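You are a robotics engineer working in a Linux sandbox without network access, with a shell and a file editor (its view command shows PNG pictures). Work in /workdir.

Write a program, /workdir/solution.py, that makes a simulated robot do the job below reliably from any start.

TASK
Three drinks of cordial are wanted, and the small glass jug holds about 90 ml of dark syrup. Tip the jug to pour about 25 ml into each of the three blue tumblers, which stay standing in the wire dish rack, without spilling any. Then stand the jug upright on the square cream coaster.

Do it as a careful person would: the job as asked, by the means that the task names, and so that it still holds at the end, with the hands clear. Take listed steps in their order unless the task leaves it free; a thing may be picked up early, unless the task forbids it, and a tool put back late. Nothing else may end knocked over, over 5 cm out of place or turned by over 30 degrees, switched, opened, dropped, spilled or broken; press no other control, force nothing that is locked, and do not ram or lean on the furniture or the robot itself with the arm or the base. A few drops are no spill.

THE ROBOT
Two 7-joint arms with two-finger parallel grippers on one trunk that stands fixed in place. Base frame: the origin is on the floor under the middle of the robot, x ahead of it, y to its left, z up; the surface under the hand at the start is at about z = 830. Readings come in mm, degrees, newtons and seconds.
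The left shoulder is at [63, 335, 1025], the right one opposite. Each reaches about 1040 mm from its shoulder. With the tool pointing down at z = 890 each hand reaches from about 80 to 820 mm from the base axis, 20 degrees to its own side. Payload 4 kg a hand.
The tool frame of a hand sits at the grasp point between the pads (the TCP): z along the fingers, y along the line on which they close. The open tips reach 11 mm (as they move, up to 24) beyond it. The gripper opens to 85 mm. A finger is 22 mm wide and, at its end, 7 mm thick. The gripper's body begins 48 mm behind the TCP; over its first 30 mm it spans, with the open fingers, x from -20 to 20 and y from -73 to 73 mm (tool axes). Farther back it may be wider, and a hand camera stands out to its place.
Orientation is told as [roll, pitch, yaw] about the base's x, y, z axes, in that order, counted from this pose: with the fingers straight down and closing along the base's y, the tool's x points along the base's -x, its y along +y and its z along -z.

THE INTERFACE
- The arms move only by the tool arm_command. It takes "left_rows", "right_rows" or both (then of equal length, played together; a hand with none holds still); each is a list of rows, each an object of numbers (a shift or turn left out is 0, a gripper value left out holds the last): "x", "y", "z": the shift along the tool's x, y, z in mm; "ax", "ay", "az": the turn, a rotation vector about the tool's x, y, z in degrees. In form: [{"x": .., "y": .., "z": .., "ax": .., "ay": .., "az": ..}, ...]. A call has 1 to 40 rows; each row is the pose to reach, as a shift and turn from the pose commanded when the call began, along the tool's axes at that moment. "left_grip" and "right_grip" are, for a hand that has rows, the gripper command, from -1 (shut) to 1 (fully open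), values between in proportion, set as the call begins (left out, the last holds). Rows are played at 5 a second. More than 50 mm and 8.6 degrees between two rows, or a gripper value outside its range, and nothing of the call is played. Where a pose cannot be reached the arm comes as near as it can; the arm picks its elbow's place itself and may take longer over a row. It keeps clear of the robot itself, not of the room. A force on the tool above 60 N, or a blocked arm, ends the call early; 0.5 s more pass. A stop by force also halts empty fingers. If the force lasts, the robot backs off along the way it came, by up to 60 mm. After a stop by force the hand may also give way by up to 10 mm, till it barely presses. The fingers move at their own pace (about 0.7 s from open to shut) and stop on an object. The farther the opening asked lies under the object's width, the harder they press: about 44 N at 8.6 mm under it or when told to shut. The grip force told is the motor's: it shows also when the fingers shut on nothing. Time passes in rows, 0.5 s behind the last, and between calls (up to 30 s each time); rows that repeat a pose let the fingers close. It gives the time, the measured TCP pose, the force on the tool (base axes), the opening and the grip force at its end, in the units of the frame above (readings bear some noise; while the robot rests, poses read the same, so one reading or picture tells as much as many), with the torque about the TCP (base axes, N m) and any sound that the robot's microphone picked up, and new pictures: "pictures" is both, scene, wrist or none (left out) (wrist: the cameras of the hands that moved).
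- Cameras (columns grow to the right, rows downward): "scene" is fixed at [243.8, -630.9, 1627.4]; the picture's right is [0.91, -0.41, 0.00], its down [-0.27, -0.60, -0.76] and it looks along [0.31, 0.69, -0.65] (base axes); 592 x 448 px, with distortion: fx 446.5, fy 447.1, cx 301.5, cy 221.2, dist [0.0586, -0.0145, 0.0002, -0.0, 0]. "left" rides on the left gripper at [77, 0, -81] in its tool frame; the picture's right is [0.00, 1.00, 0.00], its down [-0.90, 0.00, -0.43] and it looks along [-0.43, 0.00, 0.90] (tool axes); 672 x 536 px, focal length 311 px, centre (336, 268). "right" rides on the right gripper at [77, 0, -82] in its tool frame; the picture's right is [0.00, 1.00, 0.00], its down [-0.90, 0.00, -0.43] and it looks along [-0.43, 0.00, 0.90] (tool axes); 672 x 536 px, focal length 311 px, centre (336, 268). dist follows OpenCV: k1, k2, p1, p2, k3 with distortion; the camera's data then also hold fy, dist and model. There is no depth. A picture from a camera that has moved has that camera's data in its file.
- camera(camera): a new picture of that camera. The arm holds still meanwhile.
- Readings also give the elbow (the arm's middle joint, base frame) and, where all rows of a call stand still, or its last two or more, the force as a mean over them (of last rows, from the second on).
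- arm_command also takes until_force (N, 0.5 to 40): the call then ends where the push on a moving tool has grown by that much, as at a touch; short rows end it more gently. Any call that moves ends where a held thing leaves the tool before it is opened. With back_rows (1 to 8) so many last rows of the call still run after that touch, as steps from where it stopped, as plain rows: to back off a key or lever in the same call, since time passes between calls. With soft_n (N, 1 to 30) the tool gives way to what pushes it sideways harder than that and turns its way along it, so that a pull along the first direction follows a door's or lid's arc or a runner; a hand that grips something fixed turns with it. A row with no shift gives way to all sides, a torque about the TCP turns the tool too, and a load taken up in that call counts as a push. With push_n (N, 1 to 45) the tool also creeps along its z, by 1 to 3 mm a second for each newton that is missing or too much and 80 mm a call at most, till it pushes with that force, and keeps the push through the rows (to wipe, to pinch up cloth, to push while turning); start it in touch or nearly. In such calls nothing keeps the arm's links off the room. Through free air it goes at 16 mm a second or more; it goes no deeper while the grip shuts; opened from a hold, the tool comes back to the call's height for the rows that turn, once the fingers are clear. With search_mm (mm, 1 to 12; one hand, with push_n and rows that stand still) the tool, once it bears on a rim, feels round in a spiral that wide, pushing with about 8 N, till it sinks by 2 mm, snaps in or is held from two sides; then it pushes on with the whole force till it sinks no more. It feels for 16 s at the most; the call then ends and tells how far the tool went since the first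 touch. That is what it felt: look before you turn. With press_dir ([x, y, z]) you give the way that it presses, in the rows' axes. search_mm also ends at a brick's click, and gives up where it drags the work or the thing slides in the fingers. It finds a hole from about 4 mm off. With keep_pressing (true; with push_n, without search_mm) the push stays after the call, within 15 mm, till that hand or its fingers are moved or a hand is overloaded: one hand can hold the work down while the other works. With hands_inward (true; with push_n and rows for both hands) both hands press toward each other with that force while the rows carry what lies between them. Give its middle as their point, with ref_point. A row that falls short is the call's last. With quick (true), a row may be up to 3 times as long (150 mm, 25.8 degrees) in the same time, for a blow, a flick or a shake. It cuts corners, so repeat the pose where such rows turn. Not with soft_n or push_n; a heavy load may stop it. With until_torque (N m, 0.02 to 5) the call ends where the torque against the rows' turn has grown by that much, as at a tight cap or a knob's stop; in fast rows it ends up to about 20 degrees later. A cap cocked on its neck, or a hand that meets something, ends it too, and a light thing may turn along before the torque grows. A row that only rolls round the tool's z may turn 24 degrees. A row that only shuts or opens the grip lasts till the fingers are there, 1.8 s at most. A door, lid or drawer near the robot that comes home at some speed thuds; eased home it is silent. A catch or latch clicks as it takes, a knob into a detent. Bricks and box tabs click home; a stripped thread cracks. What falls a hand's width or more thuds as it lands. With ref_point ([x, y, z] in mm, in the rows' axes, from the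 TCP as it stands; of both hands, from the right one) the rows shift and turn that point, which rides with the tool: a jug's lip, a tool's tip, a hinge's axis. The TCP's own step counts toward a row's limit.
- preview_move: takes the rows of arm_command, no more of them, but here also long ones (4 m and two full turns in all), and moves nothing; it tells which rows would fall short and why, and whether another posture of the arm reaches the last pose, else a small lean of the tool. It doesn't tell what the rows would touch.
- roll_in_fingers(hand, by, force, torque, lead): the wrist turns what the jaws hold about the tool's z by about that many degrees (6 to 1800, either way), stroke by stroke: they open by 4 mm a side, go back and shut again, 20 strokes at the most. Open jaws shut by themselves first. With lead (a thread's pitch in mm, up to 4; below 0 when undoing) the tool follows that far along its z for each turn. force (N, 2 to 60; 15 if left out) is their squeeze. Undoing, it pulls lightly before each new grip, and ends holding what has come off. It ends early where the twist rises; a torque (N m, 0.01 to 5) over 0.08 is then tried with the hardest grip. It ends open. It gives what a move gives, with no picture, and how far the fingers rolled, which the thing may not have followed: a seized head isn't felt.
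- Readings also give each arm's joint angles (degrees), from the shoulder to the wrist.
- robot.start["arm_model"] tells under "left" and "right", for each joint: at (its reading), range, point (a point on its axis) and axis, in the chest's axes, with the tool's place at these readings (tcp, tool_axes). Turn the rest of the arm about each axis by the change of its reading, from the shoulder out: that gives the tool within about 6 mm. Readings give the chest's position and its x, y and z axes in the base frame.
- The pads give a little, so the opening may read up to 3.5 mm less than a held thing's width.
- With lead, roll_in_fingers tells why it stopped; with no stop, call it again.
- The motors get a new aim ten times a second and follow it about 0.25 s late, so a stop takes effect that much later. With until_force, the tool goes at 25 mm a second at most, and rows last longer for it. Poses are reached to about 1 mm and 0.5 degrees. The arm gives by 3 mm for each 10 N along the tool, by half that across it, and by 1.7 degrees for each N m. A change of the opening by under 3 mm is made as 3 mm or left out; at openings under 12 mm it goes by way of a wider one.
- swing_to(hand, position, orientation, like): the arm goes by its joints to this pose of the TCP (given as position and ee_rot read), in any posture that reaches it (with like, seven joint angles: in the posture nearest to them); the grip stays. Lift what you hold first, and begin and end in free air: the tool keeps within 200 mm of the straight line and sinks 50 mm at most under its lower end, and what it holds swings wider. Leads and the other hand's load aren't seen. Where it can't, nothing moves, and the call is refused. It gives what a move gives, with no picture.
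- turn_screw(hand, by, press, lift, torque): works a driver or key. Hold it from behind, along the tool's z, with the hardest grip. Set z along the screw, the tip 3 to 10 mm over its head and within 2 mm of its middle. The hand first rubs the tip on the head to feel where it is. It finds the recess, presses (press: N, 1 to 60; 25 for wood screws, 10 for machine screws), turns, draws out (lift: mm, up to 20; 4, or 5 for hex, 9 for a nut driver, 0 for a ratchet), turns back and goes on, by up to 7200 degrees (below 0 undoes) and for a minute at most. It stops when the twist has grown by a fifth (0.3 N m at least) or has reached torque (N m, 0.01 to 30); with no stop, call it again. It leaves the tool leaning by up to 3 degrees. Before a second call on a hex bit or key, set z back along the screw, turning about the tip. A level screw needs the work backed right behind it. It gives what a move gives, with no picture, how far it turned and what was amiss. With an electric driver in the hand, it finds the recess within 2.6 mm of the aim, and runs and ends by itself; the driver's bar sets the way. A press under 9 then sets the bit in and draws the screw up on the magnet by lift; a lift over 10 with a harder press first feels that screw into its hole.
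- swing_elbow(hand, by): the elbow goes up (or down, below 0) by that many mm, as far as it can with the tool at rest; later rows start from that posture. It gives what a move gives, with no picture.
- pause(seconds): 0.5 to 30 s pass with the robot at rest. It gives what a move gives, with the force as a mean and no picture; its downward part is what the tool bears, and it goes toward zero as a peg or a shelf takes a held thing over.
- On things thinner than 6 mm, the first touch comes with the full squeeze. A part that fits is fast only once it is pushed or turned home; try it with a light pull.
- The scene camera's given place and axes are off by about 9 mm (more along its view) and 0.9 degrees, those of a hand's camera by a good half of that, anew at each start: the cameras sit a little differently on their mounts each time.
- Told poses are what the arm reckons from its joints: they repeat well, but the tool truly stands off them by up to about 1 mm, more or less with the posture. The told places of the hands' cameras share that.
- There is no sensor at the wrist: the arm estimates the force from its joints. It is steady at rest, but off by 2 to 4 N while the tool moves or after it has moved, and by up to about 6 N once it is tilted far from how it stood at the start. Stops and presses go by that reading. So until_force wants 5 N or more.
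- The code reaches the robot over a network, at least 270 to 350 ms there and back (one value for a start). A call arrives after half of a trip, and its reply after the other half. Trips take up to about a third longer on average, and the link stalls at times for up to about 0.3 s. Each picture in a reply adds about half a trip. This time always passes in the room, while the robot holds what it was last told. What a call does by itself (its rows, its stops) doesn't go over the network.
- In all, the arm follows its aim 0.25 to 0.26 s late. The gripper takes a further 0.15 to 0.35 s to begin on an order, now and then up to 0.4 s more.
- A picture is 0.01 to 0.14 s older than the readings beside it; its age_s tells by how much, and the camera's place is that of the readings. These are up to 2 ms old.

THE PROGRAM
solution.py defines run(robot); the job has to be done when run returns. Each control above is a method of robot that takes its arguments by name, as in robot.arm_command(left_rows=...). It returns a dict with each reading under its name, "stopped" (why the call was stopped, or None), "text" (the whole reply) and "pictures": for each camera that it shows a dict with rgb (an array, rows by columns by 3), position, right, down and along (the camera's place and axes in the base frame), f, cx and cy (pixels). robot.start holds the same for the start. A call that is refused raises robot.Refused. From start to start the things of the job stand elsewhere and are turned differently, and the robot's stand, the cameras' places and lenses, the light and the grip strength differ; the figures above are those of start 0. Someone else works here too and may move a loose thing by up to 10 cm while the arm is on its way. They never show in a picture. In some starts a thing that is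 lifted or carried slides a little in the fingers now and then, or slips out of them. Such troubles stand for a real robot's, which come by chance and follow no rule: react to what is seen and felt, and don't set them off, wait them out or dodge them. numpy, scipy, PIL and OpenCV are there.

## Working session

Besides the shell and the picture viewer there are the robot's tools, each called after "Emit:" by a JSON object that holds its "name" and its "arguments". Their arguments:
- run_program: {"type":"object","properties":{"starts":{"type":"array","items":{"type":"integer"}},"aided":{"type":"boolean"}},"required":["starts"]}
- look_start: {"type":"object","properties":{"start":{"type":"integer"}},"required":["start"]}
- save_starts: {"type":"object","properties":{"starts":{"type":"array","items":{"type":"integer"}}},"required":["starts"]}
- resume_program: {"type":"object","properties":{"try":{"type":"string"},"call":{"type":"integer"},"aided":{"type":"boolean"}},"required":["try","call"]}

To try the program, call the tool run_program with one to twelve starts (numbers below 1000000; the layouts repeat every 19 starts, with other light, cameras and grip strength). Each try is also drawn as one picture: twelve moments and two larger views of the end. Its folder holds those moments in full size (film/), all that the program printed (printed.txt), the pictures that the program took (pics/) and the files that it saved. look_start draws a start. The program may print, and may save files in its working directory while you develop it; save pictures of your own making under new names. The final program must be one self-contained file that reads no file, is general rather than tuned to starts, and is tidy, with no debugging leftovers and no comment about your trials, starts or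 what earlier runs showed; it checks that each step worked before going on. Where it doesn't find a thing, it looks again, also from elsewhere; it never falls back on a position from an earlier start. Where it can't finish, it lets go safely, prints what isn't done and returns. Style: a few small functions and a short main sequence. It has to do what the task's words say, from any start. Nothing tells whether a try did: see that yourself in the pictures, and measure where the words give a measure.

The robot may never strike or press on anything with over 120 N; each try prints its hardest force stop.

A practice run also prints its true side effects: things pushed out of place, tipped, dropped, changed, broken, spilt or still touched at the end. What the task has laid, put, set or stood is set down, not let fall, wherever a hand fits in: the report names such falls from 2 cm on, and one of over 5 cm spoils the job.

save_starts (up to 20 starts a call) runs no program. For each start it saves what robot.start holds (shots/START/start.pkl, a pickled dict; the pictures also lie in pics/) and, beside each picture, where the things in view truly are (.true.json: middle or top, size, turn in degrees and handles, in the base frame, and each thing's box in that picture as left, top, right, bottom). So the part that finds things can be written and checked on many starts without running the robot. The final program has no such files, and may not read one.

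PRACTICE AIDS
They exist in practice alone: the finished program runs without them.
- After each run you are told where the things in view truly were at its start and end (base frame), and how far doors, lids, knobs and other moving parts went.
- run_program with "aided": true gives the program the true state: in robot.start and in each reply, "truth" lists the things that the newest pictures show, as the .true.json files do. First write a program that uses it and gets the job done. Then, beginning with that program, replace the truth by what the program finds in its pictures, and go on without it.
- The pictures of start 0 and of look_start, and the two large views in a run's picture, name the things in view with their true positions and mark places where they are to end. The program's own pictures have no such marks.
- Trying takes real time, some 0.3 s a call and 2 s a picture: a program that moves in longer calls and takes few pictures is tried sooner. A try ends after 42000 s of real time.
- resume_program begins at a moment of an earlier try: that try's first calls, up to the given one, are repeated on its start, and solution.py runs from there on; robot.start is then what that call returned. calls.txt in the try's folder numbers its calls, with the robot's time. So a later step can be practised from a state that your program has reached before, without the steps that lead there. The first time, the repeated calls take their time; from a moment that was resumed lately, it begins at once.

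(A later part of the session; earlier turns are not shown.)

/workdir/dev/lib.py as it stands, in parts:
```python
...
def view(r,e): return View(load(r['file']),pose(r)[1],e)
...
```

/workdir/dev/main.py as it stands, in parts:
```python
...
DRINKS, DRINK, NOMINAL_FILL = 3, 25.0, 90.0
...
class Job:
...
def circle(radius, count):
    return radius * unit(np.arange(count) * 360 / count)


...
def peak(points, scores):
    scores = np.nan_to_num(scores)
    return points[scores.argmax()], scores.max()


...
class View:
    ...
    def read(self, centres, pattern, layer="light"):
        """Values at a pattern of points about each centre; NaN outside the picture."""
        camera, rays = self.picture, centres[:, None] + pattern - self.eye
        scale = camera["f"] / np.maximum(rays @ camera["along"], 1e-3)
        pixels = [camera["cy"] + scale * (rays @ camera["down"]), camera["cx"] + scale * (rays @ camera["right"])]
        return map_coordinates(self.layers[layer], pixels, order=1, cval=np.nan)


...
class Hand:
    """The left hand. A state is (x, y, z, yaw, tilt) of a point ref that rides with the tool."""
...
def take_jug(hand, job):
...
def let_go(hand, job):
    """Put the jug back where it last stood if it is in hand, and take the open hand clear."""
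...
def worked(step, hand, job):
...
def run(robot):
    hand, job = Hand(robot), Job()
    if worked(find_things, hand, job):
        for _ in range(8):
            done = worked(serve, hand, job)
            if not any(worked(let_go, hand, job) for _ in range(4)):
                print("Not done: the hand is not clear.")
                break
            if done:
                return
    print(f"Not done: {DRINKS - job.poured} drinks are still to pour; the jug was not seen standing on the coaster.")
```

```bash
cd /workdir; cp dev/main.py dev/main_v3.py; cat > dev/tail_moved.py <<'E'

_find = find_things
def find_things(hand, job):
    _find(hand, job)
    take_jug(hand, job); old = job.jug.copy(); job.jug = np.array([430.0, 165.0, 916.0])
    let_go(hand, job); job.jug = old
    job.coaster = job.coaster + [-60, 70, 0]; job.row = job.row + [-55, 70, 0]
_spot = spot
def spot(view, points, sign, core, surround, contrast):
    inside = np.sort(sign * view.read(points, circle(core, 8)))[:, 1]
    outside = np.min([sign * view.read(points, circle(radius, 16)) for radius in surround], 0)
    place, score = peak(points, inside - np.quantile(outside, 0.93, axis=1)); print('spot', sign, place, round(float(score), 2))
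    return _spot(view, points, sign, core, surround, contrast)
E
sed 's/range(8):/range(3):/' dev/main.py | cat - dev/tail_moved.py > solution.py
```

```text
(no output)
```

Emit:
{"name": "run_program", "arguments": {"starts": [8], "aided": true}}

```text
start 8: the program ran to its end; ended at 230 s after 86 calls; force stops 0; side effects: none; picture: runs/046_start8/film.png
truly, at the start (base frame, mm): syrup jug middle [353.0, 87.0, 870.0], turned 176.0 degrees; plastic tumbler middle [758.0, 70.0, 913.0], turned 0.0 degrees; plastic tumbler middle [758.0, -10.0, 913.0], turned 0.0 degrees; plastic tumbler middle [758.0, -90.0, 913.0], turned 0.0 degrees; pulp coaster middle [581.0, 340.0, 837.0], turned 145.0 degrees; induction hob right up button middle [355.0, 255.0, 838.0], slid to -0.0 (shut 0.0, open 2.0); induction hob right down button middle [355.0, 295.0, 838.0], slid to -0.0 (shut 0.0, open 2.0); induction hob right zone button middle [355.0, 345.0, 838.0], slid to -0.0 (shut 0.0, open 2.0); induction hob power button middle [355.0, 165.0, 838.0], slid to -0.0 (shut 0.0, open 2.0); skimmer middle [748.0, -120.0, 1369.0], turned -90.0 degrees; dish cloth middle [504.0, -52.0, 831.0], its own corners [[395.0, 87.0, 831.0], [391.0, -180.0, 831.0], [605.0, -187.0, 831.0], [609.0, 80.0, 832.0]], 100% lying open; wooden spatula middle [752.0, -229.0, 1331.0], turned -90.0 degrees; chopstick pot middle [668.0, -30.0, 903.0], turned 0.0 degrees; pot brush middle [760.0, -20.0, 1439.0], turned -90.0 degrees; induction hob left up button middle [355.0, 525.0, 838.0], slid to -0.0 (shut 0.0, open 2.0)
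truly, at the end (base frame, mm): syrup jug middle [589.0, 348.0, 878.0], turned -37.0 degrees; plastic tumbler middle [758.0, 70.0, 913.0], turned 0.0 degrees; plastic tumbler middle [758.0, -10.0, 913.0], turned 0.0 degrees; plastic tumbler middle [758.0, -90.0, 913.0], turned 0.0 degrees; pulp coaster middle [581.0, 340.0, 837.0], turned 145.0 degrees; induction hob right zone button middle [355.0, 345.0, 838.0], slid to -0.0 (shut 0.0, open 2.0); induction hob right down button middle [355.0, 295.0, 838.0], slid to -0.0 (shut 0.0, open 2.0); induction hob right up button middle [355.0, 255.0, 838.0], slid to -0.0 (shut 0.0, open 2.0); induction hob left up button middle [355.0, 525.0, 838.0], slid to -0.0 (shut 0.0, open 2.0); induction hob left down button middle [355.0, 565.0, 838.0], slid to -0.0 (shut 0.0, open 2.0); induction hob power button middle [355.0, 165.0, 838.0], slid to -0.0 (shut 0.0, open 2.0); induction hob left zone button middle [355.0, 615.0, 838.0], slid to -0.0 (shut 0.0, open 2.0); kitchen tap middle [750.0, -522.0, 986.0], turned to -0.0 degrees (shut 0.0, open 28.0)
truly, parts that move: induction hob right up button slides from 0 (shut) to 2 (open) mm: -0 at the start, -0 to -0 on the way, -0 at the end; induction hob right down button slides from 0 (shut) to 2 (open) mm: -0 at the start, -0 to -0 on the way, -0 at the end; induction hob right zone button slides from 0 (shut) to 2 (open) mm: -0 at the start, -0 to -0 on the way, -0 at the end; induction hob power button slides from 0 (shut) to 2 (open) mm: -0 at the start, -0 to -0 on the way, -0 at the end; induction hob left up button slides from 0 (shut) to 2 (open) mm: -0 at the start, -0 to -0 on the way, -0 at the end; kitchen tap turns from 0 (shut) to 28 (open) degrees: -0 at the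 start, -0 to -0 on the way, -0 at the end; chopstick drawer slides from 0 (shut) to 351 (open) mm: 0 at the start, 0 to 0 on the way, 0 at the end; induction hob left down button slides from 0 (shut) to 2 (open) mm: -0 at the start, -0 to -0 on the way, -0 at the end
spot -1 [360. 100. 890.] 2.2
spot 1 [585. 340. 838.] 1.53
spot -1 [435. 170. 890.] 1.4
Setback: the jug was not made out where it was last seen
spot 1 [585. 335. 838.] 1.35
```

```bash
cd /workdir; cp dev/main.py solution.py
```

```text
(no output)
```

```bash
cd /workdir; cmp dev/main.py solution.py && wc -l solution.py; sed -n '1,60p' solution.py | tail -48; echo ...; sed -n '/^class Hand/,$p' solution.py | sed -n '1,8p;22,70p'; echo ...; sed -n '/^def take_jug/,$p' solution.py
```

```text
543 solution.py
from scipy.spatial.transform import Rotation

# The robot: tool axes with the fingers down, the hand's camera in the tool frame, an elbow-up posture.
UP = np.array([0.0, 0.0, 1.0])
SHOULDER = np.array([63.0, 335.0, 1025.0])
DOWN = np.diag([-1.0, 1.0, -1.0])
TCP = np.zeros(3)
CAMERA = np.array([77.0, 0.0, -81.0])
ELBOW_UP = [30, 15, 0, 70, 0, 95, 120]
LOOKOUTS = [(420, 100, 0), (620, 0, 38), (420, -120, 0), (600, 280, 0), (440, 380, 0)]  # x, y, tilt

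# The things: sizes and heights, and the jug's lip in the tool frame while it is held.
COUNTER = 830.0
COASTER_TOP, COASTER_HALF = COUNTER + 8, 42.5
TUMBLER_RIM, TUMBLER_RADIUS = COUNTER + 158, 34.0
JUG_HEIGHT, JUG_WIDTH, RIM_INNER, RIM_OUTER, FOOT_RADIUS = 80.0, 56.0, 19.3, 22.3, 24.5
HANDLE = [(22, 1), (28, 3), (34, 4), (40, 7), (46, 13)]  # its top: from the jug's axis, and under the rim
GRIP_DEPTH, SLACK = 39.0, 5.0
LIP = np.array([RIM_OUTER, 0.0, -GRIP_DEPTH])
RIM_SEEN, TUMBLER_SEEN, TUMBLER_GLIMPSED = 0.15, 0.6, 0.25  # the least scores in a picture

# The syrup: ml in a drink, and ml that stay in the jug against its tilt.
DRINKS, DRINK, NOMINAL_FILL = 3, 25.0, 90.0
KEPT = ([6, 13, 24, 38, 58, 71, 82, 93, 105], [98, 91.3, 85.3, 78.4, 69.8, 65, 60, 53, 45])
BACK = 12.0  # so much less tilt stops the flow


class Setback(Exception):
    """A step didn't work."""


@dataclass
class Job:
    jug: np.ndarray = None
    row: np.ndarray = None
    coaster: np.ndarray = None
    syrup: float = None
    poured: int = 0


@dataclass
class Hold:
    """How the jug sits in the fingers: whether by its belly, how much less tipped, its foot how far shifted."""
    firm: bool = True
    sag: float = 0.0
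    foot: float = 0.0


...
class Hand:
    """The left hand. A state is (x, y, z, yaw, tilt) of a point ref that rides with the tool."""

    def __init__(self, robot):
        self.robot, self.reply, self.hold = robot, robot.start, None
        self.camera_error, self.calibrated, self.surveys = np.zeros(3), False, 0

    def pose(self):

    def play(self, states, ref=TCP, **options):
        """Go through the states. Tells whether a touch that until_force waited for ended the move."""
        for first in range(0, len(states), 40):
            part = states[first:first + 40]
            self.reply = self.robot.arm_command(left_rows=[self.row(state, ref) for state in part], **options)
            self.feel_load()
            if self.reply["stopped"] and "until_force" in options:
                return True
            if self.reply["stopped"] or np.linalg.norm(list(self.row(part[-1], ref).values())) > 6:
                raise Setback(self.reply["stopped"] or "the arm fell short of its aim")
        return False

    def move(self, point, yaw, tilt=0.0, ref=TCP, mm=36.0, deg=8.0, **options):
        """Go straight to a state with an easy start and end, by at most mm and deg a row."""
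        start, goal = self.state(ref), np.array([*point, yaw, tilt])
        turn = np.hypot(*(goal - start)[3:])
        way = np.linalg.norm((goal - start)[:3]) + np.radians(turn) * np.linalg.norm(ref)
        steps = np.r_[0.3, 0.7, np.ones(max(0, int(max(way / mm, turn / deg)) - 1)), 0.7, 0.3]
        return self.play(start + np.outer(np.cumsum(steps) / steps.sum(), goal - start), ref, **options)

    def grip(self, command):
        self.hold = None
        self.play([self.state()] * 6, left_grip=command)

    def slack(self):
        """How much narrower the grip is than the jug's belly; the jug tapers toward its rim."""
        return JUG_WIDTH - self.reply["left_opening"]

    def feel_load(self):
        """Raise a setback, once, when the jug has left the fingers or has slid down to its neck."""
        if self.hold and self.reply["left_finger_force"] < 5:
            self.hold = None
            raise Setback("the jug slipped out of the fingers")
        if self.hold and self.hold.firm and self.slack() > SLACK:
            self.hold.firm = False
            raise Setback("the jug slid down in the fingers")

    def look(self):
        return View(self.robot.camera(camera="left")["pictures"]["left"], self.pose()[1], self.camera_error)

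    def look_down(self, point, yaw, aside=20):
        """A view from above a point and so far to its side."""
        self.move(point + 140 * UP, yaw, ref=CAMERA - [aside, 0, 0])
        return self.look()

    def withdraw(self):
        """Back out from under the shelf, or rise, and bring the hand upright over the open worktop."""
        x, y, z, yaw, tilt = self.state()
...
def take_jug(hand, job):
    rim, handle = survey_jug(hand, job.jug)
    if rim is None:
        job.jug = search(hand, spot_jug, "the jug")
        raise Setback("the jug was not made out where it was last seen")
    job.jug = rim
    if handle is None:
        raise Setback("the jug's handle was not made out")
    yaw = heading(job.jug) + np.clip((handle - heading(job.jug)) % 360, 25, 335)
    hand.move(job.jug + 30 * UP, yaw)
    view = hand.look()
    if fit_rim(view, job.jug, 2)[1] < RIM_SEEN:
        raise Setback("the jug has moved")
    job.syrup = job.syrup or syrup_volume(view, job.jug)
    if hand.move(job.jug - GRIP_DEPTH * UP, yaw, mm=10, until_force=10):
        raise Setback("the fingers met something on their way down")
    hand.grip(0)
    if abs(hand.slack()) > SLACK:
        raise Setback("the fingers did not close on the jug's belly")
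    hand.hold = Hold()
    hand.move(job.jug + 100 * UP, yaw, mm=15)


def survey_tumblers(hand, job):
    """With the jug in hand, find the tumblers' rims from close by. Tells whether they were seen."""
    for side in (40, 20, 0, 80):
        middle = np.median(job.row, 0)
        hand.withdraw()
        hand.move([480, middle[1] + side, 1045], heading(middle) + 25, mm=25)
        hand.move(middle + [-40, side, 110], heading(middle) + 20, 38, mm=20, deg=4)
        rims, score = fit_tumblers(hand.look())
        if score > TUMBLER_GLIMPSED:
            job.row = rims
        if score > TUMBLER_SEEN:
            return True
    job.row = search(hand, spot_tumblers, "the tumblers")
    return False


def pouring_state(rim, tilt):
    """The lip's state over a tumbler: the stream clings to the jug, so the lip is short of the middle."""
    yaw = heading(rim) + 20
    height = np.interp(tilt, [30, 50, 60, 76, 100], [92, 66, 58, 58, 78])
    return np.array([*(rim - 12 * unit(yaw) + height * UP), yaw, tilt])


def check_hold(hand, view):
    """Note the jug's sag, if it shows: a sag shifts the foot and the lip apart, a mere slide both alike."""
    foot = arc_shift(view, hand.pose(), JUG_HEIGHT - GRIP_DEPTH, FOOT_RADIUS, 0.45)
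    lip = arc_shift(view, hand.pose(), -GRIP_DEPTH, RIM_INNER, -0.27)
    sag = 0.63 * foot - 0.46 * lip
    if sag > -1.5:
        hand.hold.sag, hand.hold.foot = sag, foot
    if foot > min(hand.hold.foot + 3.5, 9):
        raise Setback("the jug has shifted too far in the fingers")


def pour_drink(hand, job):
    """Pour into the next tumbler, if it still stands where it was seen; top up if the jug sags meanwhile."""
    rim = job.row[job.poured]
    brimming, drained = np.interp(job.syrup - DRINK * (job.poured + np.arange(2)), *KEPT)
    over = pouring_state(rim, brimming - BACK + hand.hold.sag)
    hand.move(over[:3], *over[3:], ref=LIP, mm=14, deg=2)
    view, near = hand.look(), grid(rim, 16, 2)
    if peak(near, tumbler_scores(view, near))[1] < TUMBLER_SEEN:
        return False
    check_hold(hand, view)
    for _ in range(3):
        start, end = hand.state()[4], drained + hand.hold.sag
        tilts = np.interp(np.arange(1, 49), [0, 22, 35, 40], [start, end, end, end - BACK])  # tip, hold, ease back
        hand.play([pouring_state(rim, tilt) for tilt in tilts], LIP)
        check_hold(hand, hand.look())
        if drained + hand.hold.sag < end + 1.5:
            break
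    job.poured += 1
    return True


def pour_drinks(hand, job):
    for _ in range(4):
        in_place = survey_tumblers(hand, job)
        while in_place and job.poured < DRINKS:
            in_place = pour_drink(hand, job)
        if in_place:
            return
    raise Setback("the jug could not be brought over a tumbler")


def set_down(hand, job, rim, yaw):
    """Lower the jug until it stands with its rim there, let go and rise; held by its neck, it hangs lower."""
    hand.move(rim - (GRIP_DEPTH + 12) * UP, yaw, mm=3, until_force=6)
    if hand.state()[2] > rim[2] - GRIP_DEPTH + 12 + 5 * hand.slack():
        raise Setback("the jug met something on its way down")
    job.jug = rim
    hand.grip(1)
    hand.move(rim + 70 * UP, yaw, mm=15)


def stand_jug(hand, job):
    yaw = 60
    hand.withdraw()
    hand.move([480, job.coaster[1], 1030], yaw, mm=28, deg=6)
    for _ in range(4):
        hand.move(job.coaster + 45 * unit(yaw) + 170 * UP, yaw, mm=28)
        job.coaster = search(hand, spot_coaster, "the coaster", [hand.look()])
        hand.move(job.coaster + 170 * UP, yaw, mm=28)
        blocked = hand.move(job.coaster + 65 * UP, yaw, mm=20, until_force=10)
        seen = fit_coaster(hand.look(), job.coaster, 0.4)
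        if not blocked and seen is not None and span(seen - job.coaster) < 6:
            break
        hand.move(job.coaster + 170 * UP, yaw, mm=20)
    else:
        raise Setback("the jug could not be brought over the coaster")
    set_down(hand, job, job.coaster + JUG_HEIGHT * UP, yaw)
    view = hand.look_down(job.jug, yaw)
    (rim, score), seen = fit_rim(view, job.jug, 20), fit_coaster(view, job.coaster, 0.4)
    if score < RIM_SEEN / 2 or seen is None or span(rim - seen) > 15:
        raise Setback("the jug was not seen in the middle of the coaster")


def let_go(hand, job):
    """Put the jug back where it last stood if it is in hand, and take the open hand clear."""
    if hand.hold:
        if span(hand.state()[:3] - job.jug) > 20:
            hand.withdraw()
            hand.move(job.jug + 100 * UP, hand.state()[3], mm=25)
        yaw = hand.state()[3]
        hand.move(job.jug + 20 * UP, yaw, mm=15)
        set_down(hand, job, job.jug, yaw)
    else:
        hand.grip(1)
    hand.withdraw()


def find_things(hand, job):
    views = [View(hand.robot.start["pictures"][side]) for side in ("right", "left")]
    make_room(hand)
    job.jug = search(hand, spot_jug, "the jug", views)
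    job.row = search(hand, spot_tumblers, "the tumblers", views)
    job.coaster = search(hand, spot_coaster, "the coaster", views)


def serve(hand, job):
    """Do what is left of the job, beginning with an empty hand."""
    take_jug(hand, job)
    if job.poured < DRINKS:
        pour_drinks(hand, job)
    stand_jug(hand, job)


def worked(step, hand, job):
    try:
        step(hand, job)
    except (Setback, hand.robot.Refused) as setback:
        print("Setback:", setback)
        return False
    return True


def run(robot):
    hand, job = Hand(robot), Job()
    if worked(find_things, hand, job):
        for _ in range(8):
            done = worked(serve, hand, job)
            if not any(worked(let_go, hand, job) for _ in range(4)):
                print("Not done: the hand is not clear.")
                break
            if done:
                return
    print(f"Not done: {DRINKS - job.poured} drinks are still to pour; the jug was not seen standing on the coaster.")
```

```bash
cd /workdir; python3 - <<'E'
p='dev/main.py'; s=open(p).read()
s=s[:s.index("def run(robot):")]+'''def run(robot):
    hand, job, done = Hand(robot), Job(), False
    if worked(find_things, hand, job):
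        for _ in range(8):
            done = worked(serve, hand, job)
            clear = any(worked(let_go, hand, job) for _ in range(4))
            if not clear:
                print("Not done: the hand could not be taken clear.")
            if done or not clear:
                break
    if not done:
        print(f"Not done: {DRINKS - job.poured} of the drinks, and standing the jug on the coaster.")
'''
open(p,'w').write(s)
E
awk 'length>120{print FILENAME": "FNR}' dev/main.py; cp dev/main.py solution.py; python3 -B -c "import solution"; python3 -c "print([(n,n%19) for n in (304,305,306,308,309,310,311,313,317,318,320,322)])"
```

```text
[(304, 0), (305, 1), (306, 2), (308, 4), (309, 5), (310, 6), (311, 7), (313, 9), (317, 13), (318, 14), (320, 16), (322, 18)]
```

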